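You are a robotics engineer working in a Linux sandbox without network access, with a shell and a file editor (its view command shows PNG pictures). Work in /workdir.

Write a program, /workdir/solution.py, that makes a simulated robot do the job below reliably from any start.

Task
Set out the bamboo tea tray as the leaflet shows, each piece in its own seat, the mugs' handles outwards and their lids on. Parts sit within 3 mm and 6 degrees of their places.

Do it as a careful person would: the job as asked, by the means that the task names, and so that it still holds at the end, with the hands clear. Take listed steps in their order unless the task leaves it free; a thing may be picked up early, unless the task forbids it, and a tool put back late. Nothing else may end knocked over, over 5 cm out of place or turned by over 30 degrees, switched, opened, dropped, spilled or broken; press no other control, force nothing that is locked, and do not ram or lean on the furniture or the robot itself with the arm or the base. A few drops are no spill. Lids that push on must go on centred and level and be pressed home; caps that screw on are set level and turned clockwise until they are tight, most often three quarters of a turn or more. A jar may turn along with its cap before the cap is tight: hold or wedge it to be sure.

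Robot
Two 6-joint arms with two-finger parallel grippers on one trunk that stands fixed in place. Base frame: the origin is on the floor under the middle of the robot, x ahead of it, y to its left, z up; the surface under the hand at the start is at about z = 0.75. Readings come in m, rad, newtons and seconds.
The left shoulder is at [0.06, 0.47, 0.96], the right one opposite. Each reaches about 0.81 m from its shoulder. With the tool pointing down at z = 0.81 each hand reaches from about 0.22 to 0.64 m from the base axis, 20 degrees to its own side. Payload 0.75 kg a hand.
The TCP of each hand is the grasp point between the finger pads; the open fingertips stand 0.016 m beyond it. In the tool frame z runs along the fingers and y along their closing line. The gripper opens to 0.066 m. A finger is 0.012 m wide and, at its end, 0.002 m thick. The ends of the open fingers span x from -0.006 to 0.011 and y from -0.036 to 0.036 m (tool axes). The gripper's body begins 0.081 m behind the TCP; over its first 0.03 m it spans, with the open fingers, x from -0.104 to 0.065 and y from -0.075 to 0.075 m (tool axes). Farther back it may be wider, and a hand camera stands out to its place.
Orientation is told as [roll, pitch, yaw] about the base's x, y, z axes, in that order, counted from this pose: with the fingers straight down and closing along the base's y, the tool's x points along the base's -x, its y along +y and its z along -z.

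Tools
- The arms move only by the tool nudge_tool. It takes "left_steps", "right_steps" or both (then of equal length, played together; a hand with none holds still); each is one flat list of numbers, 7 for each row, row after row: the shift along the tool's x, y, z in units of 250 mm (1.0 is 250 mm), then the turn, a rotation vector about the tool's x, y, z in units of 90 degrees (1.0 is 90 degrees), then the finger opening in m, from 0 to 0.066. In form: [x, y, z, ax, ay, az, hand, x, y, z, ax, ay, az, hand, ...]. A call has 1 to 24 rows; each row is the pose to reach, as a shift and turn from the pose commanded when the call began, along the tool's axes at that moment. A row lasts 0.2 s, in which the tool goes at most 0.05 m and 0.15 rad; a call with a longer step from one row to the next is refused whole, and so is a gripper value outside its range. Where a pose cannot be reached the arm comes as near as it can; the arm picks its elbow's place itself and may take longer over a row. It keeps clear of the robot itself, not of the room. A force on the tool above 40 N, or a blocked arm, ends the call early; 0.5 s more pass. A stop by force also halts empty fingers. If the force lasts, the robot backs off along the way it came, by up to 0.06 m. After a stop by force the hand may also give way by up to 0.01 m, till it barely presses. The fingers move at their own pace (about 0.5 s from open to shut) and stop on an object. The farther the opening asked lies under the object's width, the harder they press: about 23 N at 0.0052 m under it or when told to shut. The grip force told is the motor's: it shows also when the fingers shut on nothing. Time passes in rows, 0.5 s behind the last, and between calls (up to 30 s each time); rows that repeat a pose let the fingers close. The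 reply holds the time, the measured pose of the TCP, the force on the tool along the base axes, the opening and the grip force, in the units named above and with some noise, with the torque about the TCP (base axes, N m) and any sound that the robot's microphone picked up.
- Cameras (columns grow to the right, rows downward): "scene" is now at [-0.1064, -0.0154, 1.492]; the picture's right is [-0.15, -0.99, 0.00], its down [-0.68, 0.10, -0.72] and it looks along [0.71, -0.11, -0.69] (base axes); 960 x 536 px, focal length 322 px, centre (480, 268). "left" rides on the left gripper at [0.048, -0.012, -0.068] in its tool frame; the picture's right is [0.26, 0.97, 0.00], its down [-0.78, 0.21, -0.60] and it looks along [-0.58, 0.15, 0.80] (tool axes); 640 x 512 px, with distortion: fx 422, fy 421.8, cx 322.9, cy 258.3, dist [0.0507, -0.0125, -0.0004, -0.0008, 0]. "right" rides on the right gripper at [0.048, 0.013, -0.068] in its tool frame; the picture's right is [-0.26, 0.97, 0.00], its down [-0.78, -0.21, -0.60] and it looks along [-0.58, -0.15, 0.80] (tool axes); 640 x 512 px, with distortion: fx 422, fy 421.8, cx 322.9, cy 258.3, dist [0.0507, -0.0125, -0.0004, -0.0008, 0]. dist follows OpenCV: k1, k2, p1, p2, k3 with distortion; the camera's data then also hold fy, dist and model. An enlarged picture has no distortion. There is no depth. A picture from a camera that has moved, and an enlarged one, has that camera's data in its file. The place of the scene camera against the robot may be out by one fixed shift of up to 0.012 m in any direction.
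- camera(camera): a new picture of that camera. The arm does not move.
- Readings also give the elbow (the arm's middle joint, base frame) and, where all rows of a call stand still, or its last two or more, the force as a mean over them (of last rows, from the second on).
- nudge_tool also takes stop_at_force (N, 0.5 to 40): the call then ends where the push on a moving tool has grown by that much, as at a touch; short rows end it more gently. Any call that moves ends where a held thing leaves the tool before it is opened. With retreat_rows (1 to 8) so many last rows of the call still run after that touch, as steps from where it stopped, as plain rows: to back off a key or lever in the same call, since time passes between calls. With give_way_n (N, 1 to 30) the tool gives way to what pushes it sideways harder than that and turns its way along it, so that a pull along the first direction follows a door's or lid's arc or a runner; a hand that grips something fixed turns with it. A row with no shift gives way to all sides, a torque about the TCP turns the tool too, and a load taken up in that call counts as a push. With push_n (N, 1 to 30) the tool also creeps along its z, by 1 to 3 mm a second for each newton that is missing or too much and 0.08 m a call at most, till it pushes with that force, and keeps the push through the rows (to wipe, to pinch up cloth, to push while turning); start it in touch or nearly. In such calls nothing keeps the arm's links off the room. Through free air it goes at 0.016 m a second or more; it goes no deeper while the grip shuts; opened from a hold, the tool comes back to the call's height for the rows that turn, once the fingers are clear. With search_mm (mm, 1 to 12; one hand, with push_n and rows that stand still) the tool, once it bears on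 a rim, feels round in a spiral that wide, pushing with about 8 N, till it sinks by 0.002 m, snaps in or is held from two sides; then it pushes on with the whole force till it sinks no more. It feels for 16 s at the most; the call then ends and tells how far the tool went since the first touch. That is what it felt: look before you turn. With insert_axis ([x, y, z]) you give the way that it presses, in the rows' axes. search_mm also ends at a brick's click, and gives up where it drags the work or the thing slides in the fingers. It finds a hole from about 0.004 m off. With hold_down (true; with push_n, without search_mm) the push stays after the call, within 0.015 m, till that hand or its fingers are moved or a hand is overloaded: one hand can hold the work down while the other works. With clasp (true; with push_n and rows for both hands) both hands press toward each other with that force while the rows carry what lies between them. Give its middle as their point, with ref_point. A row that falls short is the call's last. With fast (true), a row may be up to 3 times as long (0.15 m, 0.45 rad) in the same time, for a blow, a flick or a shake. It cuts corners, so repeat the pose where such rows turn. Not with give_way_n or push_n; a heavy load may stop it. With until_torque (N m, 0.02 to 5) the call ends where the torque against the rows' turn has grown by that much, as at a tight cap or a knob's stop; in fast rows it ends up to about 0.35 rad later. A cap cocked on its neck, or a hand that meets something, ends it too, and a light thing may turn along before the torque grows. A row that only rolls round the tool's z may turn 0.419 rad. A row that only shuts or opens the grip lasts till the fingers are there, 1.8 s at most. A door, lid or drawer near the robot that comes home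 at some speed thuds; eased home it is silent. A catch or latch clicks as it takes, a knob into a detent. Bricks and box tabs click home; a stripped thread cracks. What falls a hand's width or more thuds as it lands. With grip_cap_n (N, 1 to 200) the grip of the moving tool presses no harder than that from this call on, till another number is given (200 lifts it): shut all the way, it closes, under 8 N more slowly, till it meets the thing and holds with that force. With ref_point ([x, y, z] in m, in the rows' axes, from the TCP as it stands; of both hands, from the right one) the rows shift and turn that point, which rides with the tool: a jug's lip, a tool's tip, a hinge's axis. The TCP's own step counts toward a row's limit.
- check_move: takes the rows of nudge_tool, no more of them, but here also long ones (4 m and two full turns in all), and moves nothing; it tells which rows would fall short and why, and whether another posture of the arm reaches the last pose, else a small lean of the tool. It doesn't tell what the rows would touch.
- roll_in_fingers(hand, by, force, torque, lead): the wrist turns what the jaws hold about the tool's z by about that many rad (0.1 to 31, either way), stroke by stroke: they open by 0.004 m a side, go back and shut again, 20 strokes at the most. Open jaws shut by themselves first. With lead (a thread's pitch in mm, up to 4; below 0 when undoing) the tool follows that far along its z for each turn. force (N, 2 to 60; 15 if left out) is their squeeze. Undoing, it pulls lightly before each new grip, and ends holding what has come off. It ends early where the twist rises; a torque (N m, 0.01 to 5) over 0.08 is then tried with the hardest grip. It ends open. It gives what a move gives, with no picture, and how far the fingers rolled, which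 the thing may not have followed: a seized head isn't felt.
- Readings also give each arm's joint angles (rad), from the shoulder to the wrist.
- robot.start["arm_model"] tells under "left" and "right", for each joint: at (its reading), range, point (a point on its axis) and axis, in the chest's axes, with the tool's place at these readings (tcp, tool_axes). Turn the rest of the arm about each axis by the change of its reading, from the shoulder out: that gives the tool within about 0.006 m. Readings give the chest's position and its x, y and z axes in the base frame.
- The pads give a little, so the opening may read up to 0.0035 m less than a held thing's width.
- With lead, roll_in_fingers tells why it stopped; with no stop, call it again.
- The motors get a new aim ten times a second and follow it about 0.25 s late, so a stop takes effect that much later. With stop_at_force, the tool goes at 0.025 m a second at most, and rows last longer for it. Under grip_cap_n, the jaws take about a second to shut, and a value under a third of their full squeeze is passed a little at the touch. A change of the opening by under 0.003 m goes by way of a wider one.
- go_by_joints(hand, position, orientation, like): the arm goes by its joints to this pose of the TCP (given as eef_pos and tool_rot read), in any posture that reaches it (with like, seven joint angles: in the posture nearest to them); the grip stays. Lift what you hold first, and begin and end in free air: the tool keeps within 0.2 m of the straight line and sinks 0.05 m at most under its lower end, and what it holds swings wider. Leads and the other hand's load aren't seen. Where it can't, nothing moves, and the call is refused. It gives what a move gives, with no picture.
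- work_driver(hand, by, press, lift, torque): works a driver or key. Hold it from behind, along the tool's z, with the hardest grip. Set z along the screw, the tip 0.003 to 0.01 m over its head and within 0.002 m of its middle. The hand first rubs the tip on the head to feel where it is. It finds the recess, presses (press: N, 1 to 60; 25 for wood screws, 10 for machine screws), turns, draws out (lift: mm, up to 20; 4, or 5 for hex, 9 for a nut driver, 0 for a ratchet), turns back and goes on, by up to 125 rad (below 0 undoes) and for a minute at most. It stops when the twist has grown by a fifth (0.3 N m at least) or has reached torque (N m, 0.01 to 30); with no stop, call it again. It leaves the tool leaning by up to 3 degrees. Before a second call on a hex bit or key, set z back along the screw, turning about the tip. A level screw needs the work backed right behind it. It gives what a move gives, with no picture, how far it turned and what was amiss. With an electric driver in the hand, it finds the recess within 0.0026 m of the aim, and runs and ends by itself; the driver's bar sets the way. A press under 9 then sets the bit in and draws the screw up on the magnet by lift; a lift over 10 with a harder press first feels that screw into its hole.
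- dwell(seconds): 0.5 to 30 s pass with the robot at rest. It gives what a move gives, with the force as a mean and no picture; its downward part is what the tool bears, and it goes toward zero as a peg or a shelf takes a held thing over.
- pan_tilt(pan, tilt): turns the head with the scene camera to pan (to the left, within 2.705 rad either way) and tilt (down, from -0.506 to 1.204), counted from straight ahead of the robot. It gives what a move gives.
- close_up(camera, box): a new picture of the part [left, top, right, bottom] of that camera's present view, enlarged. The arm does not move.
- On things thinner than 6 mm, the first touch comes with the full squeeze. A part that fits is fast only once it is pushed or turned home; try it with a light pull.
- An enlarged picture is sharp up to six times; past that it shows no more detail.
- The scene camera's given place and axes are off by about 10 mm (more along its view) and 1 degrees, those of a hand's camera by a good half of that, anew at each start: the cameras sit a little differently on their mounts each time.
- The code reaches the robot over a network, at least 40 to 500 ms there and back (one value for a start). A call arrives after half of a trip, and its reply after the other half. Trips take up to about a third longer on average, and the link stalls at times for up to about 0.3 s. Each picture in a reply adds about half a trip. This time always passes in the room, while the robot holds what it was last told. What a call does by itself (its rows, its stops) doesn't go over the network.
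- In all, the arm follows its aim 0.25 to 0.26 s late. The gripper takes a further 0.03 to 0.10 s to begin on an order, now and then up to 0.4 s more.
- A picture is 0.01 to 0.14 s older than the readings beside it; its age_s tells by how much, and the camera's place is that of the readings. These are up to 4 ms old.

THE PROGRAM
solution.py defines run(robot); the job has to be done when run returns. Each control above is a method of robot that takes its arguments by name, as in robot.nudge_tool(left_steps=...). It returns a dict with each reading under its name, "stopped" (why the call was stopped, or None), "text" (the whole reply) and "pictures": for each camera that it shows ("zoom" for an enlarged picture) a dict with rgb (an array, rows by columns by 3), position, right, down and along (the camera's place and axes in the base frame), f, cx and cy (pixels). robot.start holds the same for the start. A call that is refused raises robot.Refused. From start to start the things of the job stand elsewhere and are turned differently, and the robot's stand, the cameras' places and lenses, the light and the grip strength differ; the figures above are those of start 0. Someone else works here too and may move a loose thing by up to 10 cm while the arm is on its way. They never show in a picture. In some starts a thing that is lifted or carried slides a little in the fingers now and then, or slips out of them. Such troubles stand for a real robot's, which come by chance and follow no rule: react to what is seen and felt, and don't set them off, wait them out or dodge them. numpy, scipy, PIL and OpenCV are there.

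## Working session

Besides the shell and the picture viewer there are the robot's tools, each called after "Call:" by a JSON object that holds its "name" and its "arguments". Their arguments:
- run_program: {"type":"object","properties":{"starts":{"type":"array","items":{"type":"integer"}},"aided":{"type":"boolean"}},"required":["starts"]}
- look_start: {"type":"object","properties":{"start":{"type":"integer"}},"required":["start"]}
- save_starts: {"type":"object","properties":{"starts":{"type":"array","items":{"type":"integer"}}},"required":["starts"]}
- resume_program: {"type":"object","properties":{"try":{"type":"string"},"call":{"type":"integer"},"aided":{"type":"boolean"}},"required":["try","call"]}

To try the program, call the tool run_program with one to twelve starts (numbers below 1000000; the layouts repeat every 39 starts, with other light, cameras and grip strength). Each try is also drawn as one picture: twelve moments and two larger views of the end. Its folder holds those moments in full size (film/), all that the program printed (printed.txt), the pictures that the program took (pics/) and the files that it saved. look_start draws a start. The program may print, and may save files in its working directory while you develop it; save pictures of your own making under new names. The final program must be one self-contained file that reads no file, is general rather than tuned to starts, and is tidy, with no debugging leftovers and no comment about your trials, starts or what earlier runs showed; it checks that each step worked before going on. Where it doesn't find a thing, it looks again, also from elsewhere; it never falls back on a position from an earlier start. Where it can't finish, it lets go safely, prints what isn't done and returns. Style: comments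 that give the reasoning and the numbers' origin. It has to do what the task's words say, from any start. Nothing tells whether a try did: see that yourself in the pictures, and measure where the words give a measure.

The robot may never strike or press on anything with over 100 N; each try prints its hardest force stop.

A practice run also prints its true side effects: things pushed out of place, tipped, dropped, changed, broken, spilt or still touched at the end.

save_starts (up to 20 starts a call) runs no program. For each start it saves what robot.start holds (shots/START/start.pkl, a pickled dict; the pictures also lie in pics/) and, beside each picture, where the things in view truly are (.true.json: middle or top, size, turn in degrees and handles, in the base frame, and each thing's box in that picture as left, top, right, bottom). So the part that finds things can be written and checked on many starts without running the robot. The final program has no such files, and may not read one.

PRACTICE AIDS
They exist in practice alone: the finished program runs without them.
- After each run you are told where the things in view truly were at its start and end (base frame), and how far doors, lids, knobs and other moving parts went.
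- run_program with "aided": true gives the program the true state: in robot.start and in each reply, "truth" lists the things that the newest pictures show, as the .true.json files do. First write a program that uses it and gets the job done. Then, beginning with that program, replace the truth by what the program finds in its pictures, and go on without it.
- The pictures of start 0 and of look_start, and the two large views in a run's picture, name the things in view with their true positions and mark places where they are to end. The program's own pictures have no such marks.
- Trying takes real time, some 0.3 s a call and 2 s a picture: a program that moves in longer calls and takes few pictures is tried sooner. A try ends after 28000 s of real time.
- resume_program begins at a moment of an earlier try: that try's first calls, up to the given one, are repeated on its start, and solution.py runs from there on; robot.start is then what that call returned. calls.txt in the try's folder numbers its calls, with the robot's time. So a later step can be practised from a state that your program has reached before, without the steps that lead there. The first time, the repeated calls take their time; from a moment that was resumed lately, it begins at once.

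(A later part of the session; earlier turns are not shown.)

```bash
cd /workdir && cat src/a_geom.py src/c_things.py src/e_kin.py
```

```text
import collections
import contextlib
import copy
import functools
import itertools

import cv2
import numpy as np
from scipy.spatial import Delaunay
from scipy.spatial.transform import Rotation

MM = 0.001
DEG = np.pi / 180
X, Y, Z = np.eye(3)
TABLE_Z = 0.75
SIDES = ("left", "right")


# --------------------------------------------------------------------------
# Rigid motions.  A pose is a 4x4 matrix; a twist is (turn, shift) in the base
# frame, so that a point p moves by turn x p + shift.
# --------------------------------------------------------------------------

def turn(vector):
    return cv2.Rodrigues(np.asarray(vector, float))[0]


def turn_vector(rot):
    return Rotation.from_matrix(rot).as_rotvec()


def turn_angle(a, b):
    """The angle between the orientations of two poses."""
    return float(np.arccos(np.clip((np.sum(a[:3, :3] * b[:3, :3]) - 1) / 2, -1, 1)))


def pose_of(rot=None, pos=None):
    pose = np.eye(4)
    if rot is not None:
        pose[:3, :3] = rot
    if pos is not None:
        pose[:3, 3] = pos
    return pose


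def inv(pose):
    out = np.zeros_like(pose)
    out[..., :3, :3] = np.swapaxes(pose[..., :3, :3], -1, -2)
    out[..., :3, 3] = -np.einsum("...ij,...j->...i", out[..., :3, :3], pose[..., :3, 3])
    out[..., 3, 3] = 1
    return out


def apply(pose, points):
    return points @ pose[:3, :3].T + pose[:3, 3]


def shifted(pose, shift):
    out = pose.copy()
    out[..., :3, 3] += shift
    return out


def small_pose(six):
    """The pose of a turn (first three numbers) and a shift (last three)."""
    return pose_of(turn(six[:3]), six[3:])


def six_of(pose):
    return np.concatenate([turn_vector(pose[:3, :3]), pose[:3, 3]])


def between(a, b, part):
    """The pose at that part of the straight way from a to b."""
    rot = a[:3, :3] @ turn(part * turn_vector(a[:3, :3].T @ b[:3, :3]))
    return pose_of(rot, a[:3, 3] + part * (b[:3, 3] - a[:3, 3]))


def skew(v):
    return np.array([[0, -v[2], v[1]], [v[2], 0, -v[0]], [-v[1], v[0], 0]])


def twist_map(pose):
    """Maps a small turn and shift along a pose's own axes to a base twist."""
    rot = pose[:3, :3]
    out = np.zeros((6, 6))
    out[:3, :3] = out[3:, 3:] = rot
    out[3:, :3] = skew(pose[:3, 3]) @ rot
    return out


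def unit(v):
    return v / (np.linalg.norm(v, axis=-1, keepdims=True) + 1e-12)


def wrapped(angle):
    return (angle + np.pi) % (2 * np.pi) - np.pi


def upright_turn(axis):
    """The least turn that brings an axis onto the vertical."""
    cross = np.cross(axis, Z)
    if np.linalg.norm(cross) < 1e-6:
        return np.eye(3) if axis[2] > 0 else turn(np.pi * X)
    return turn(unit(cross) * np.arccos(np.clip(axis[2], -1, 1)))


# --------------------------------------------------------------------------
# The things of the job.  Sizes are in mm and were measured by fitting these
# models to enlarged camera pictures; colours are those of a lit, level face.
# Each frame has its origin in the middle of the foot and z up.
# --------------------------------------------------------------------------

COUNTER = (64, 56, 42)
BAMBOO = (128, 103, 60)
FELT = (74, 100, 114)
WOOD = (98, 54, 33)
CHINA = (170, 166, 155)
STEEL = (115, 113, 108)
FOIL = (46, 83, 137)
RED, YELLOW, GREEN = (135, 46, 40), (169, 130, 36), (53, 106, 58)
BLACK = (22, 22, 21)

TRAY_TOP, BLOCK_TOP, MAT_TOP = 16, 40, 8
STICK_HOLES = [(95, 108), (95, 146), (45, 108), (45, 146)]
MILK_POCKETS = [(90, -128), (32, -128)]
MUG_POCKETS = [(-62, 96), (-62, -96)]
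ORGANISER_POCKET = (75, -3)
SPOON_GROOVES = (24, -24)
DIVIDER_GROOVES = (25, -25)
RACK_HOLES = [(-114.5, y) for y in (75, 25, -25, -75)]
DIVIDER_SLOTS = [(-34.5, 90), (-34.5, 40)]


def dimmed(colour):
    return tuple(0.8 * c for c in colour)


def box(low, high):
    """A solid for the distance checks: (is round, middle, half sizes)."""
    low, high = np.array(low) * MM, np.array(high) * MM
    return False, (low + high) / 2, (high - low) / 2


def ring(inner, outer, low, high, x=0, y=0):
    """An upright tube; its half sizes are half the wall, the wall's radius and half the height."""
    inner = inner or -outer
    return (True, np.array([x, y, (low + high) / 2]) * MM,
            np.array([outer - inner, outer + inner, high - low]) * MM / 2)


class Kind:
    """What the things of one sort share.

    spins: how many turns about its z leave it alike (0 for a round thing).
    rests: the axes of its own that can point up when it lies loose.
    twins: turns that leave it so nearly alike that each has to be tried on a picture.
    """

    def __init__(self, name, patches, solids, colours, spins=1, rests=(Z,), mass=0.02, twins=()):
        self.name, self.solids, self.colours = name, solids, colours
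        self.spins, self.rests, self.mass = spins, [unit(np.array(r, float)) for r in rests], mass
        self.mesh = Mesh(patches, valleys=name == "lid")
        self.skin = self.mesh.surface_points(max(5 * MM, self.mesh.radius / 7))
        self.girth = np.median(np.ptp(self.mesh.bounds, axis=0))
        self.is_board = self.girth > 0.2
        # The share of its edges that a picture usually confirms; things hide part of a board.
        self.usual = 0.65 if self.is_board else 0.85
        self.plain = 0.25 if name == "divider" else 0.5  # edge-on, a divider shows little colour
        self.twins = [pose_of(turn(angle * DEG * Z)) for angle in twins]

    def likes(self, count=24):
        """The turns in its own frame that leave it alike."""
        angles = np.linspace(0, 2 * np.pi, self.spins or count, endpoint=False)
        return np.array([pose_of(turn(a * Z)) for a in angles])

    def apart(self, a, b):
        """The angle between two orientations, leaving out the turns that change nothing."""
        if self.spins == 0:
            return float(np.arccos(np.clip(a[:3, 2] @ b[:3, 2], -1, 1)))
        return min(turn_angle(a[:3, :3] @ like[:3, :3], b) for like in self.likes())

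    def aligned(self, pose, like):
        """The same thing in the same place, with its frame turned as nearly like another as can be."""
        relative = pose[:3, :3].T @ like[:3, :3]
        angle = np.arctan2(relative[1, 0] - relative[0, 1], relative[0, 0] + relative[1, 1])
        if self.spins:
            angle = np.round(angle * self.spins / (2 * np.pi)) * 2 * np.pi / self.spins
        return pose @ pose_of(turn(angle * Z))


def tray_kind():
    groove = np.array([(-114, -8.3), (-32, -8.3), (-32, -15.2), (14, -15.2),
                       (14, 15.2), (-32, 15.2), (-32, 8.3), (-114, 8.3)])
    pockets = ([(circle(x, y, 34), 8) for x, y in MUG_POCKETS]
               + [(circle(x, y, 16.4, 28), 4) for x, y in MILK_POCKETS]
               + [(groove + [0, y], 11) for y in SPOON_GROOVES]
               + [(oblong(*ORGANISER_POCKET, 44, 156), 6)])
    patches = slab(oblong(0, 0, 240, 340, 12), 0, TRAY_TOP, BAMBOO, pockets, 19.3)
    patches += slab(oblong(70, 127, 84, 70, 4), TRAY_TOP, BLOCK_TOP, BAMBOO,
                    [(circle(x, y, 6.8, 20), TRAY_TOP + 1) for x, y in STICK_HOLES], 19.3)
    return Kind("tray", patches, [box((-120, -170, 0), (120, 170, TRAY_TOP)),
                                  box((28, 92, 0), (112, 162, BLOCK_TOP))], [BAMBOO])


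def left_mat_kind():
    patches = slab(oblong(0, 0, 340, 234.5, 10), 0, MAT_TOP, FELT, step=500)
    solids = [box((-170, -117, 0), (170, 117, MAT_TOP))]
    for x, length in ((123, 28), (24.5, 20), (-37.5, 28), (-136, 20)):  # rests for the spoons
        patches += slab(oblong(x, 0, length, 23, 1), MAT_TOP, 14, FELT, step=500)
        solids.append(box((x - length / 2, -11.5, 0), (x + length / 2, 11.5, 14)))
    return Kind("left mat", patches, solids, [FELT])


def right_mat_kind():
    patches = slab(oblong(0, 0, 310, 234.5, 10), 0, MAT_TOP, FELT, step=500)
    patches += slab(oblong(-114.5, 0, 30, 180, 5), MAT_TOP, 32, FELT,
                    [(circle(x, y, 6.8, 20), MAT_TOP + 1) for x, y in RACK_HOLES], 19.3)
    solids = [box((-155, -117, 0), (155, 117, MAT_TOP)), box((-130, -90, 0), (-99, 90, 32))]
    for x, y in DIVIDER_SLOTS:
        patches += slab(oblong(x, y, 46, 14.5, 2), MAT_TOP, 22, FELT,
                        [(oblong(x, y, 35, 5), MAT_TOP + 1)], 9.3)
        solids.append(box((x - 23, y - 7.5, 0), (x + 23, y + 7.5, 22)))
    return Kind("right mat", patches, solids, [FELT])


def stick_kind(name, colour):
    profile = [(4.4, 0), (6, 2.6), (6, 82.4), (4.4, 85)]
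    return Kind(name, turned(profile, colour, 20), [ring(0, 6, 0, 85)], [colour], 0, (Z, X), 0.005)


def organiser_kind():
    side = [(15, -73)]
    for y in sorted(DIVIDER_GROOVES):
        side += [(15, y - 2.5), (17.5, y - 2.5), (17.5, y + 2.5), (15, y + 2.5)]
    side = np.array(side + [(15, 73)])
    patches = slab(oblong(0, 0, 42, 154), 0, 40, WOOD, [(np.vstack([side, -side]), 4)], 7.3)
    solids = [box((15, -77, 0), (21, 77, 40)), box((-21, -77, 0), (-15, 77, 40)),
              box((-21, 73, 0), (21, 77, 40)), box((-21, -77, 0), (21, -73, 40)),
              box((-21, -77, 0), (21, 77, 4))]
    return Kind("organiser", patches, solids, [WOOD], 2, (Z, X, -Z), 0.08)


def cuboid_kind(name, size, colour, rests):
    low, high = (-size[0] / 2, -size[1] / 2, 0), (size[0] / 2, size[1] / 2, size[2])
    return Kind(name, block(low, high, colour), [box(low, high)], [colour], 2, rests)


def milk_kind():
    profile = [(13.8, 0), (14.7, 1), (17.4, 25.2), (19.5, 25.2), (19.5, 26)]
    return Kind("milk", turned(profile, [CHINA, CHINA, FOIL, FOIL], 28),
                [ring(0, 15.5, 0, 13), ring(0, 17, 13, 25), ring(0, 19.5, 24.5, 26)],
                [FOIL, CHINA], 0, (Z, (0.98, 0, 0.19), -Z), 0.015)


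def mug_kind():
    bend = np.linspace(0, np.pi / 2, 5)
    handle = ([(31, 21.3)] + [(45.4 + 16.6 * np.sin(a), 41 - 16.6 * np.cos(a)) for a in bend]
              + [(50 + 12 * np.cos(a), 58.3 + 12 * np.sin(a)) for a in bend] + [(32, 70.3)])
    profile = [(28.3, 0), (31.9, 3.6), (34, 85), (30, 85), (28, 5)]
    patches = turned(profile, [CHINA] * 3 + [dimmed(CHINA)]) + tube(handle, 4.9, CHINA)
    solids = [ring(29.7, 33.8, 55, 85), ring(28.5, 33, 0, 55), ring(0, 31, 0, 5),
              box((33, -5, 18), (67, 5, 75))]
    return Kind("mug", patches, solids, [CHINA], 1, (Z, Y, -Z), 0.22, range(20, 360, 20))


def spoon_kind():
    def rim(scale, z):
        return at_height(circle(0, 0, scale, 28) * [20, 12.9] + [42, 0], z)

    def section(x, half, top):
        return np.array([(x, -half, top - 3), (x, half, top - 3), (x, half, top), (x, -half, top)])

    shine = (150, 148, 140)
    patches = lofted([rim(0.3, 0), rim(0.75, 2.6), rim(1, 6.4)], shine)
    patches += lofted([section(-61.5, 4.1, 3), section(-56, 5, 3.3), section(6.7, 2.6, 11.3),
                       section(23, 2.7, 7.3)], shine)
    solids = [box((22, -12, 1), (62, 12, 6.4)), box((-25, -3.3, 5), (22, 3.3, 11)),
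              box((-62, -5, 0), (-25, 5, 7))]
    return Kind("spoon", patches, solids, [CHINA], 1, (Z, -Z))


def infuser_kind():
    profile = [(21.8, 0), (24, 2.3), (28, 52), (33, 52), (33, 54.5), (28, 54.5), (28, 64),
               (24.5, 64), (21, 3)]
    patches = turned(profile, [dimmed(STEEL)] * 3 + [STEEL] * 4 + [dimmed(STEEL)])
    solids = [ring(24.5, 28, 30, 64), ring(22, 26, 0, 30), ring(0, 24, 0, 3), ring(26, 33, 52, 55.5)]
    return Kind("infuser", patches, solids, [CHINA], 0, (Z, (0.985, 0, 0.17), -Z), 0.05)


def lid_kind():
    profile = [(23, 0), (23, 5), (30, 5), (30, 10.1), (28.7, 11.4), (8, 11.4), (8, 26), (6, 28)]
    patches = turned(profile, [WOOD, WOOD, dimmed(WOOD), WOOD, WOOD, dimmed(WOOD), WOOD])
    solids = [ring(0, 23, 0, 5), ring(0, 30, 5, 11.4), ring(0, 8, 11, 28)]
    return Kind("lid", patches, solids, [WOOD], 0, (Z, (0.6, 0, -0.8)), 0.025)


KINDS = {kind.name: kind for kind in (
    tray_kind(), left_mat_kind(), right_mat_kind(), organiser_kind(), milk_kind(), mug_kind(),
    spoon_kind(), infuser_kind(), lid_kind(),
    stick_kind("sugar stick", CHINA), stick_kind("coffee stick", WOOD),
    cuboid_kind("divider", (34, 3.5, 52), BAMBOO, (Y,)),
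    cuboid_kind("red carton", (27, 43, 64), RED, (Z, X, Y)),
    cuboid_kind("yellow carton", (27, 43, 64), YELLOW, (Z, X, Y)),
    cuboid_kind("green carton", (27, 43, 64), GREEN, (Z, X, Y)))}


def distances(solids, points):
    """From each point to the nearest of some solids; negative inside."""
    nearest = np.full(len(points), np.inf)
    for is_round, middle, half in solids:
        local = points - middle
        if is_round:
            over = np.column_stack([np.abs(np.hypot(local[:, 0], local[:, 1]) - half[1]) - half[0],
                                    np.abs(local[:, 2]) - half[2]])
        else:
            over = np.abs(local) - half
        outside = np.linalg.norm(np.maximum(over, 0), axis=1)
        nearest = np.minimum(nearest, outside + np.minimum(over.max(axis=1), 0))
    return nearest


# --------------------------------------------------------------------------
# The hand, in mm along the tool's axes, fitted to its outline in the pictures.
# --------------------------------------------------------------------------

# Sections of a finger: z, its span in x, and its inner and outer face counted
# from half the opening.  The inner face slopes by 6 degrees, so the tips grip.
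FINGER = [(-47, -25.4, 24.6, 7.0, 26.6), (-30, -18.8, 17.7, 4.9, 23.1),
          (-10, -11.3, 14.0, 2.7, 14.0), (17.2, -1.2, 8.7, 0.0, 1.6)]
FINGER_ROOT = ((-28, 7, -66), (33, 28, -46))
PAD = np.array([3.7, 0, 14]) * MM  # where the tips bear on what they hold
WIDE_OPEN = 66 * MM
HAND_BLOCKS = [((-26, -77, -100), (22, 77, -66)),  # rail
               ((-42, -35, -140), (30, 35, -93)),  # motor
               ((-108, -23, -136), (-40, 23, -92)),  # unused camera housing
               ((-36, -36, -235), (36, 36, -140))]  # wrist
CAMERA_BLOCK = ((22, -2, -92), (68, 28, -64))  # on the right hand; mirrored on the left


def finger_patches():
    return lofted([np.array([(a, inner, z), (b, inner, z), (b, outer, z), (a, outer, z)])
                   for z, a, b, inner, outer in FINGER], BLACK)


def both_fingers(patches, opening):
    return [patch for sign in (1, -1) for patch in
            moved(patches, np.diag([1, sign, 1]), (0, sign * opening / 2 / MM, 0))]


def hand_patches(side):
    camera = moved(block(*CAMERA_BLOCK, BLACK), np.diag([1, 1 if side == "right" else -1, 1]))
    return [patch for low, high in HAND_BLOCKS for patch in block(low, high, BLACK)] + camera


HANDS = {side: Mesh(hand_patches(side)) for side in SIDES}
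LIMB = Mesh(block((-42, -42, -40), (42, 42, 340), BLACK))  # upper arm or forearm, from its joint on
# --------------------------------------------------------------------------
# The arms' geometry, from robot.start["arm_model"]: waist, shoulder, elbow,
# forearm roll, wrist pitch and wrist roll.  Here both arms count their angles
# alike; the left arm's readings have the opposite sign at three joints.
# --------------------------------------------------------------------------

SHOULDER = {"left": np.array([0.06, 0.47, 0.96]), "right": np.array([0.06, -0.47, 0.96])}
READING_SIGN = {"left": np.array([-1, 1, 1, -1, 1, -1]), "right": np.ones(6)}
UPPER_ARM = np.array([0.0596, 0.0, 0.30])
FOREARM = 0.30
ARM_SPAN = np.linalg.norm(UPPER_ARM) + FOREARM
WRIST_TO_TCP = 0.1998
FINGERS_DOWN = np.diag([-1.0, 1.0, -1.0])  # the tool's axes at roll, pitch and yaw zero


def about(axis, angles):
    """Rotation matrices about the y (1) or z (2) axis for an array of angles."""
    i, j = (axis + 1) % 3, (axis + 2) % 3
    out = np.zeros(np.shape(angles) + (3, 3))
    out[..., axis, axis] = 1
    out[..., i, i] = out[..., j, j] = np.cos(angles)
    out[..., j, i] = np.sin(angles)
    out[..., i, j] = -out[..., j, i]
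    return out


def chain(side, joints):
    """The tool's pose, and each joint's axis and a point on it."""
    rot, place = np.eye(3), SHOULDER[side]
    axes, places = [], []
    links = (0 * Z, UPPER_ARM, FOREARM * Z, 0 * Z, 0 * Z, WRIST_TO_TCP * Z)
    for angle, axis, link in zip(joints, (2, 1, 1, 2, 1, 2), links):
        axes.append(rot[:, axis])
        places.append(place)
        rot = rot @ about(axis, angle)
        place = place + rot @ link
    return pose_of(rot, place), np.array(axes), np.array(places)


def joint_twists(axes, places):
    """The tool's twist for a turn of each joint (6 x 6)."""
    return np.vstack([axes.T, np.cross(places, axes).T])


def joints_for(side, poses):
    """Joint angles (elbow up, wrist bent down) for tool poses, and the reach to spare."""
    wrist = poses[..., :3, 3] - WRIST_TO_TCP * poses[..., :3, 2] - SHOULDER[side]
    waist = np.arctan2(wrist[..., 1], wrist[..., 0])
    span = np.linalg.norm(wrist, axis=-1)
    upper, crank = np.linalg.norm(UPPER_ARM), np.arctan2(UPPER_ARM[0], UPPER_ARM[2])
    bend = np.arccos(np.clip((span ** 2 - upper ** 2 - FOREARM ** 2) / (2 * upper * FOREARM), -1, 1))
    shoulder = (np.arccos(wrist[..., 2] / span) - crank
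                - np.arctan2(FOREARM * np.sin(bend), upper + FOREARM * np.cos(bend)))
    elbow = bend + crank
    rest = np.swapaxes(about(2, waist) @ about(1, shoulder + elbow), -1, -2) @ poses[..., :3, :3]
    joints = np.stack([waist, shoulder, elbow, np.arctan2(rest[..., 1, 2], rest[..., 0, 2]),
                       np.arccos(np.clip(rest[..., 2, 2], -1, 1)),
                       np.arctan2(rest[..., 2, 1], -rest[..., 2, 0])], axis=-1)
    return joints, ARM_SPAN - span


def weight_torques(tool, axes, places, load=0.0):
    """What the links' weight puts on each joint (N m); masses as on arms of this size."""
    elbow, wrist = places[2], places[3]
    masses = [(0.8, 0.35 * places[1] + 0.65 * elbow, 2), (0.75, 0.35 * elbow + 0.65 * wrist, 4),
              (0.7, tool[:3, 3] - 0.11 * tool[:3, 2] - 0.012 * tool[:3, 0], 6),
              (load, tool[:3, 3], 6)]
    torques = np.zeros(6)
    for mass, point, count in masses:
        arms = point - places[:count]
        torques[:count] += 9.81 * mass * (axes[:count, 1] * arms[:, 0] - axes[:count, 0] * arms[:, 1])
    return torques


def read_pose(reading, side):
    rot = Rotation.from_euler("xyz", reading[side + "_tool_rot"]).as_matrix() @ FINGERS_DOWN
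    return pose_of(rot, reading[side + "_eef_pos"])
```

```bash
cd /workdir && cat src/f_belief.py src/h_scene.py
```

```text
# --------------------------------------------------------------------------
# The estimate.  The hands lie degrees and millimetres from where they are read
# and the seats leave less than a millimetre, so one Kalman filter holds all
# that is uncertain: the arms' errors, the cameras' mounts and every pose.
# Each picture measures the things in it relative to its camera.
# --------------------------------------------------------------------------

def spreads(turns, shifts, about=np.zeros(3)):
    """The covariance of a pose that may turn about a point and shift by so much."""
    carry = np.eye(6)
    carry[3:, :3] = skew(about)
    sizes = np.concatenate([np.broadcast_to(turns, 3), np.broadcast_to(shifts, 3)])
    return carry * sizes ** 2 @ carry.T


class Belief:
    SIZE = 210  # 2 arms of 24 numbers; 3 cameras, 3 boards and 20 pieces of 6

    def __init__(self):
        self.cov = np.zeros((self.SIZE, self.SIZE))
        self.nodes, self.used = [], 0

    def claim(self, node, count):
        self.nodes.append(node)
        self.used += count
        return slice(self.used - count, self.used)

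    def reset(self, columns, cov):
        self.cov[columns] = self.cov[:, columns] = 0
        self.cov[columns, columns] = cov

    @staticmethod
    def link(camera, frame):
        """How a frame moves against a camera, along its own axes, as the estimate changes."""
        return np.linalg.solve(twist_map(frame.pose), frame.sway() - camera.sway())

    def doubt(self, camera, frame):
        link = self.link(camera, frame)
        return link @ self.cov @ link.T

    def absorb(self, camera, frame, fit, floor):
        """Takes in a fit; floor is the error that no number of edge points averages out."""
        seen = inv(camera.pose) @ fit.pose
        temper = np.linalg.inv(np.eye(6) + fit.info @ floor)
        info, pull = temper @ fit.info, temper @ fit.pull
        total = np.zeros(self.SIZE)
        for attempt in range(4):
            link = self.link(camera, frame)
            miss = six_of(inv(frame.pose) @ camera.pose @ seen) + link @ total
            carried = self.cov @ link.T
            gain = carried @ np.linalg.inv(np.eye(6) + info @ link @ carried)
            step = gain @ (info @ miss + pull) - total
            total += step
            settled = attempt == 3 or np.abs(step).max() < 0.002
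            if settled:
                self.cov -= gain @ info @ carried.T
                self.cov = (self.cov + self.cov.T) / 2
            for node in self.nodes:
                node.correct(step[node.columns])
            if settled:
                return


class Frame:
    """An uncertain pose that may ride on another."""

    def __init__(self, belief):
        self.belief, self.columns = belief, belief.claim(self, 6)
        self.parent, self.local = None, np.eye(4)

    @property
    def pose(self):
        return self.local if self.parent is None else self.parent.pose @ self.local

    def put(self, pose, cov, parent=None):
        self.parent = parent
        self.local = pose.copy() if parent is None else inv(parent.pose) @ pose
        self.belief.reset(self.columns, cov)

    def loosen(self, cov):
        self.belief.cov[self.columns, self.columns] += cov

    def sway(self):
        """The twist of the frame for a change of each number of the estimate."""
        sway = np.zeros((6, Belief.SIZE)) if self.parent is None else self.parent.sway()
        sway[:, self.columns] += twist_map(self.pose)
        return sway

    def correct(self, step):
        """Moves the frame.  Its doubt stays put in space, lest a common shift seem measured."""
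        if step.any():
            self.local = self.local @ small_pose(step)
            back, cov = twist_map(inv(small_pose(step))), self.belief.cov
            cov[self.columns] = back @ cov[self.columns]
            cov[:, self.columns] = cov[:, self.columns] @ back.T

    def rides_on(self, other):
        return self.parent is other or isinstance(self.parent, Frame) and self.parent.rides_on(other)


class Thing(Frame):
    """A board or a piece.  It is `known` while pictures confirm its estimated pose."""

    veil = False

    def __init__(self, belief, kind):
        super().__init__(belief)
        self.kind, self.mesh, self.name = kind, kind.mesh, kind.name
        self.known = False
        self.misses = 0  # pictures in a row that should have shown it and did not

    @property
    def middle(self):
        return apply(self.pose, self.mesh.middle)

    def slack(self, turns, shifts):
        return spreads(turns, shifts, self.mesh.middle)

    def nudge(self, mm):
        """The covariance of a push by about so many mm.

        Held, a thing slides along the pads and swivels about their closing line.  Level, it
        mostly slides over its ground; propped up, it may move in any way.
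        """
        size = mm * MM
        angle = size / max(self.mesh.radius, 30 * MM)
        if isinstance(self.parent, Linkage):
            frame, turns, shifts = self.parent.pose @ pose_of(pos=PAD), (0.35, 1, 0.35), (0.7, 0.15, 0.7)
        else:
            level = max(rest @ self.pose[2, :3] for rest in self.kind.rests) > np.cos(6 * DEG)
            rise = 0.02 if self.kind.is_board else 0.2 if level else 1
            frame, turns, shifts = pose_of(pos=self.middle), (rise, rise, 1), (1, 1, rise)
        link = twist_map(inv(self.pose) @ frame)
        return link @ spreads(angle * np.array(turns), size * np.array(shifts)) @ link.T

    def put(self, pose, cov, parent=None):
        super().put(pose, cov, parent)
        self.known, self.misses = True, 0


class Linkage:
    """Where a hand truly is, given its joints' readings.

    Each joint has an offset and gives under the torque on it, the shoulder is mounted a
    little off, and a rest ("play") changes as the arm moves.  The spreads are those that
    came out of fitting this model to pictures of the tray from many postures.
    """

    OFFSET = np.array([1.2, 0.6, 0.6, 3.0, 1.8, 2.2]) * DEG
    GIVE = np.full(6, 0.005)  # rad per N m
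    PLAY = np.array([0.9, 1.0, 1.2, 2.0, 2.0, 2.0]) * 1e-3
    MOUNT = np.repeat([0.003, 1.5 * MM], 3)

    def __init__(self, belief, side, joints):
        self.belief, self.side, self.columns = belief, side, belief.claim(self, 24)
        belief.reset(self.columns,
                     np.diag(np.concatenate([self.OFFSET, self.GIVE, self.PLAY, self.MOUNT]) ** 2))
        self.errors = np.zeros((4, 6))
        self.joints, self.load = joints, 0.0
        self.correct(np.zeros(24))

    def at(self, joints):
        """The true pose at these readings, with the joints' axes, places and torques."""
        offset, give, play, mount = self.errors
        torques = weight_torques(*chain(self.side, joints), self.load)
        pose, axes, places = chain(self.side, joints + offset + give * torques + play)
        foot = pose_of(pos=SHOULDER[self.side])
        return foot @ small_pose(mount) @ inv(foot) @ pose, axes, places, torques

    def readings_for(self, pose):
        """The readings at which the hand truly has a pose, and the reach to spare."""
        offset, give, play, mount = self.errors
        foot = pose_of(pos=SHOULDER[self.side])
        angles, spare = joints_for(self.side, foot @ inv(small_pose(mount)) @ inv(foot) @ pose)
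        joints = angles - offset - play
        return joints - give * weight_torques(*chain(self.side, joints), self.load), spare

    def correct(self, step):
        self.errors += step.reshape(4, 6)
        self.pose, self.axes, self.places, self.torques = self.at(self.joints)

    def sway(self):
        sway = np.zeros((6, Belief.SIZE))
        twists = joint_twists(self.axes, self.places)
        sway[:, self.columns] = np.hstack([twists, twists * self.torques, twists,
                                           twist_map(pose_of(pos=SHOULDER[self.side]))])
        return sway

    def note(self, joints):
        """Takes a new reading; the play is forgotten the more, the farther the arm went."""
        travel = np.abs(joints - self.joints).max()
        kept = np.exp(-travel / 0.25 - min(travel / 0.1, 0.05))
        play = slice(self.columns.start + 12, self.columns.start + 18)
        cov = self.belief.cov
        cov[play] *= kept
        cov[:, play] *= kept
        cov[play, play] += np.diag((1 - kept ** 2) * self.PLAY ** 2)
        self.errors[2] *= kept
        self.joints = joints
        self.correct(np.zeros(24))


# --------------------------------------------------------------------------
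# The scene: all things, kept up to date from the pictures.
# --------------------------------------------------------------------------

PIECES = (["red carton", "yellow carton", "green carton", "mug", "mug", "organiser"]
          + ["infuser"] * 2 + ["lid"] * 2 + ["spoon"] * 2 + ["milk"] * 2
          + ["sugar stick"] * 2 + ["coffee stick"] * 2 + ["divider"] * 2)  # the plainest to see first
# The counter's working area, in m about where the tray first lies.
COUNTER_LOW, COUNTER_HIGH = np.array([-0.24, -0.66]), np.array([0.27, 0.64])
BASE_PLATE = (0.2, 0.84)  # the front and the top of the plate that carries the arms
CONFIRMED = 0.5  # support of a true fit is 0.6 to 1; that of a chance fit stays under 0.45


def fingers_alone(views):
    """A view that shows black what is dark in all of several views, and the rest like the counter."""
    light = np.max([view.soft.sum(axis=2) for view in views], axis=0)
    bright = cv2.threshold(np.uint8(np.clip(35 * np.log(light + 1), 0, 255)), 0, 1, cv2.THRESH_OTSU)[1]
    labels = cv2.connectedComponents(bright)[1]
    ground = np.uint8(labels == np.bincount(labels[bright > 0]).argmax())
    # Along the outline the grey levels are kept, which place it to a part of a pixel.
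    darkest, lightest = cv2.erode(light, np.ones((7, 7))), widened(light, 3)
    rim = widened(ground, 2) > cv2.erode(ground, np.ones((5, 5)))
    share = np.where(rim, (light - darkest) / (lightest - darkest + 1), ground)
    view = copy.copy(views[-1])
    view.soft = np.float32(BLACK + share[..., None] * np.subtract(COUNTER, BLACK))
    return view


class Scene:
    def __init__(self):
        self.belief = Belief()
        self.camera = Frame(self.belief)
        self.boards = [Thing(self.belief, KINDS[name]) for name in ("tray", "left mat", "right mat")]
        self.tray, self.right_mat = self.boards[0], self.boards[2]
        self.pieces = [Thing(self.belief, KINDS[name]) for name in PIECES]
        self.arms = []
        self.home = None  # where the tray was first seen
        self.clutter = self.open_ground = None  # by the terrain's cells; see chart

    def things(self):
        return [thing for thing in self.boards + self.pieces if thing.known]

    def bodies(self, but=None):
        return ([thing for thing in self.things() if thing is not but]
                + [body for arm in self.arms for body in arm.veils()])

    def on_counter(self, points):
        if self.home is None:
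            return np.all(np.abs(points[..., :2] - [0.55, 0]) < [0.45, 0.8], axis=-1)
        local = points[..., :2] - self.home[:2]
        return np.all((local > COUNTER_LOW) & (local < COUNTER_HIGH), axis=-1)

    def ground(self, points):
        """The height of the counter or board under each point; pockets count as filled."""
        height = np.full(len(points), TABLE_Z)
        for board in self.boards:
            if board.known:
                local = apply(inv(board.pose), points)
                for _, middle, half in board.kind.solids:
                    over = np.all(np.abs(local - middle)[:, :2] < half[:2], axis=1)
                    height[over] = np.maximum(height[over], TABLE_Z + middle[2] + half[2])
        return height

    def gap(self, kind, pose):
        """How far a thing could sink before it met the counter or a board."""
        points = apply(pose, kind.skin)
        return (points[:, 2] - (TABLE_Z if kind.is_board else self.ground(points))).min()

    def has_room(self, kind, pose):
        """Whether a thing could be there: on the counter, and not inside another of its class."""
        points = apply(pose, kind.skin)
        if kind.is_board:
            side = {"tray": 0, "left mat": 1, "right mat": -1}[kind.name]
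            return side == 0 or side * (pose[1, 3] - self.home[1]) > 0.2
        gaps = [distances(other.kind.solids, apply(inv(other.pose), points))
                for other in self.pieces if other.known]
        return self.on_counter(pose[:3, 3]) and all(gap.min() > -6 * MM and np.mean(gap < 2 * MM) < 0.25
                                                    for gap in gaps)

    def take(self, view, thing, fit):
        # Model and lens errors are about 0.15 mm.  The distance follows from the size in the
        # picture, which blur and model may put out by twice that.
        sight = apply(inv(fit.pose), view.pose[:3, 3]) - thing.mesh.middle
        floor = thing.slack(0.15 * MM / thing.mesh.radius, 0.15 * MM)
        floor[3:, 3:] += np.outer(sight, sight) * (0.3 * MM / thing.mesh.radius) ** 2
        self.belief.absorb(view.camera, thing, fit, floor)
        thing.misses = 0

    def follow(self, view, thing):
        """Checks a thing against a picture and refines the estimate; None if it is out of sight."""
        others = self.bodies(but=thing)
        doubt = self.belief.doubt(view.camera, thing)
        fit = Fit(view, thing.mesh, thing.pose, doubt + thing.nudge(0.4), others)
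        if fit.count < Fit.FEWEST:
            return None
        if fit.support < 0.7:  # it may have been pushed, or have slid in the fingers
            second = Fit(view, thing.mesh, thing.pose, doubt + thing.nudge(4.0), others)
            if second.support > fit.support + 0.12 and second.score() > 1.2 * fit.score():
                fit = second
        thing.fit = fit
        if fit.support < CONFIRMED:
            thing.misses += fit.count > 0.3 * fit.total and fit.support < 0.4
            return False
        blur = doubt + thing.nudge(0.2)
        surprise = fit.offset @ fit.info @ np.linalg.solve(np.eye(6) + blur @ fit.info, fit.offset)
        if surprise > 20:
            thing.loosen(thing.nudge(3.0))
        self.take(view, thing, fit)
        return True

    def follow_fingers(self, views, arm):
        """The empty fingers, alike in several of a hand's pictures, tell how its camera sits."""
        view, fingers = fingers_alone(views), arm.fingers()
        doubt = self.belief.doubt(view.camera, arm.linkage) + spreads(0.003, 2 * MM)
        # From a wrong distance only one finger would be matched, so several are tried.
        fit = max((Fit(view, fingers.mesh, shifted(fingers.pose, depth * MM * view.pose[:3, 2]), doubt, [])
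                   for depth in (-10, 0, 10)), key=lambda fit: fit.support)
        if fit.support > 0.45:
            self.belief.absorb(view.camera, arm.linkage, fit, spreads(0.004, 0.3 * MM))
        return fit.support > 0.45

    def observe(self, view):
        """Follows all that a picture shows, from the largest down, which steadies the camera."""
        def size(thing):
            pixels = view.pixels(apply(thing.pose, thing.kind.skin))
            depth = view.local(thing.middle)[2]
            share = view.inside(pixels).mean()
            return share * thing.mesh.radius / max(depth, 0.05) if depth > 0 else 0.0

        sizes = {thing: size(thing) for thing in self.things()}
        return {thing: self.follow(view, thing) for thing in sorted(sizes, key=lambda t: -sizes[t])
                if sizes[thing] * view.focal > 7}

    def enter(self, view, thing, fit, parent=None):
        """Takes a newly found thing into the estimate."""
        flat = thing.kind.is_board
        if flat:
            yaw = np.arctan2(fit.pose[1, 0], fit.pose[0, 0])
            pose = pose_of(turn(yaw * Z), np.append(fit.pose[:2, 3], TABLE_Z))
            thing.put(pose, spreads([5e-4, 5e-4, 0.1], [0.03, 0.03, 0.1 * MM]))
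        else:
            thing.put(fit.pose, thing.slack(10 * DEG, 4 * MM), parent)
        fit.pull = np.zeros(6)
        self.take(view, thing, fit)

    def holders(self, kind):
        """The places on the right mat that keep sticks and dividers upright."""
        places = RACK_HOLES if "stick" in kind.name else DIVIDER_SLOTS if kind.name == "divider" else []
        return [self.right_mat.pose @ pose_of(pos=np.array([x, y, MAT_TOP]) * MM)
                for x, y in places if self.right_mat.known]

    def is_held_fast(self, piece):
        return piece.parent is not None or any(np.linalg.norm(place[:3, 3] - piece.pose[:3, 3]) < 5 * MM
                                               for place in self.holders(piece.kind))

    def chart(self, view):
        """Charts from a wide picture how high other things may stand, and where the counter is bare.

        Nothing can stand higher on a spot than the picture shows something foreign above it.
        """
        known = widened(silhouette(view, self.bodies()), 3) > 0
        around = (widened(silhouette(view, [self.tray]), 45) > 0) & ~known
        light, hue = brightness_and_hue(log_colour(cv2.GaussianBlur(view.soft, (0, 0), 0.7)))
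        light, hue = light - np.median(light[around]), hue - np.median(hue[around], axis=0)
        rough = np.hypot(*(cv2.Sobel(light, cv2.CV_32F, k, 1 - k) / 8 for k in (0, 1)))
        foreign = ((np.abs(light + 0.1) > 0.5) | (np.linalg.norm(hue, axis=2) > 0.13)
                   | (rough > 0.045)) & ~known
        foreign = cv2.morphologyEx(foreign.astype(np.uint8), cv2.MORPH_CLOSE, np.ones((7, 7)))
        # Bare counter runs on to the tray; a patch of its colour inside an outline does not.
        labels = cv2.connectedComponents(1 - foreign, connectivity=4)[1]
        foreign = labels != np.bincount(labels[around & (foreign == 0)]).argmax()
        shown = np.where(known, 0, np.where(foreign, 1, -1)).astype(np.float32)
        step = 3
        grid = np.moveaxis(np.indices(np.array(Terrain.SHAPE) // step), 0, -1) * step + 1
        grid = Terrain.CORNER + Terrain.CELL * grid
        rises = np.arange(0, 0.3, 6 * MM)
        columns = np.array([cv2.remap(shown, view.pixels(np.dstack(
            [grid, np.full(grid.shape[:2], TABLE_Z + rise)])).astype(np.float32), None, cv2.INTER_NEAREST)
            for rise in rises])
        standing = np.cumsum(columns < 0, axis=0) < 2
        heights = TABLE_Z + np.max(rises[:, None, None] * (standing & (columns > 0)), axis=0)
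        heights[grid[..., 0] < self.home[0] + COUNTER_LOW[0] + 0.03] = TABLE_Z
        heights[grid[..., 0] < BASE_PLATE[0]] = BASE_PLATE[1]
        bare = cv2.erode(((columns[0] <= 0) & self.on_counter(grid)).astype(np.uint8), np.ones((5, 5)))
        self.clutter, self.open_ground = (np.kron(cells, np.ones((step, step), cells.dtype))
                                          for cells in (heights.astype(np.float32), bare > 0))
        for thing in self.things():  # where a known thing stands, nothing else does
            corners = (apply(thing.pose, thing.mesh.points)[:, :2] - Terrain.CORNER) / Terrain.CELL
            outline = cv2.convexHull(np.round(corners[:, ::-1]).astype(np.int32))
            cv2.fillConvexPoly(self.clutter, outline, TABLE_Z)
            cv2.polylines(self.clutter, [outline], True, TABLE_Z, 13)

    def search(self, views, wanted):
        """Looks for things that are not known, taking plain cases first so that they hide less."""
        searches = [Search(view, self) for view in views]
        doubtful = {thing.kind: [] for thing in wanted}

        def accept(kind, fit, least):
            missing = [thing for thing in wanted if thing.kind is kind and not thing.known]
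            if missing and fit.merit > least and self.has_room(kind, fit.pose):
                missing[0].fit = fit
                self.enter(fit.view, missing[0], fit)
                for search in searches:
                    search.cover(missing[:1])
            return all(thing.known for thing in missing)

        for stage in (0, 0, 1, 2):
            for kind in doubtful:
                count = sum(thing.kind is kind and not thing.known for thing in wanted)
                for fit in self.candidates(searches, kind, count, stage):
                    doubtful[kind].append(fit)
                    if accept(kind, fit, kind.usual - 0.1):
                        break
            for kind, fits in doubtful.items() if stage else ():
                for fit in sorted(fits, key=Fit.evidence, reverse=True):
                    accept(kind, fit, kind.usual - 0.2 if stage == 1 else 0.52)

    def candidates(self, searches, kind, count, stage):
        """Fits of a kind of thing, from the most promising spots on."""
        if not count:
            return
        for pose in self.holders(kind) if stage == 0 else ():
            yield max((search.tried(kind, pose, spreads(2 * DEG, 1 * MM)) for search in searches),
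                      key=lambda fit: fit.merit)
        spots = [(promise, pixel, search) for search in searches
                 for promise, pixel in search.spots(kind, count + 3)]
        tried = []
        for _, pixel, search in sorted(spots, key=lambda spot: -spot[0]):
            place = search.view.on_level(pixel, TABLE_Z + kind.mesh.middle[2])
            if (len(tried) < count + 3 and search.free[int(pixel[1]), int(pixel[0])]
                    and all(np.linalg.norm(place - other) > kind.girth / 3 for other in tried)):
                tried.append(place)
                yield from filter(None, [search.best(kind, pixel, stage)])
```

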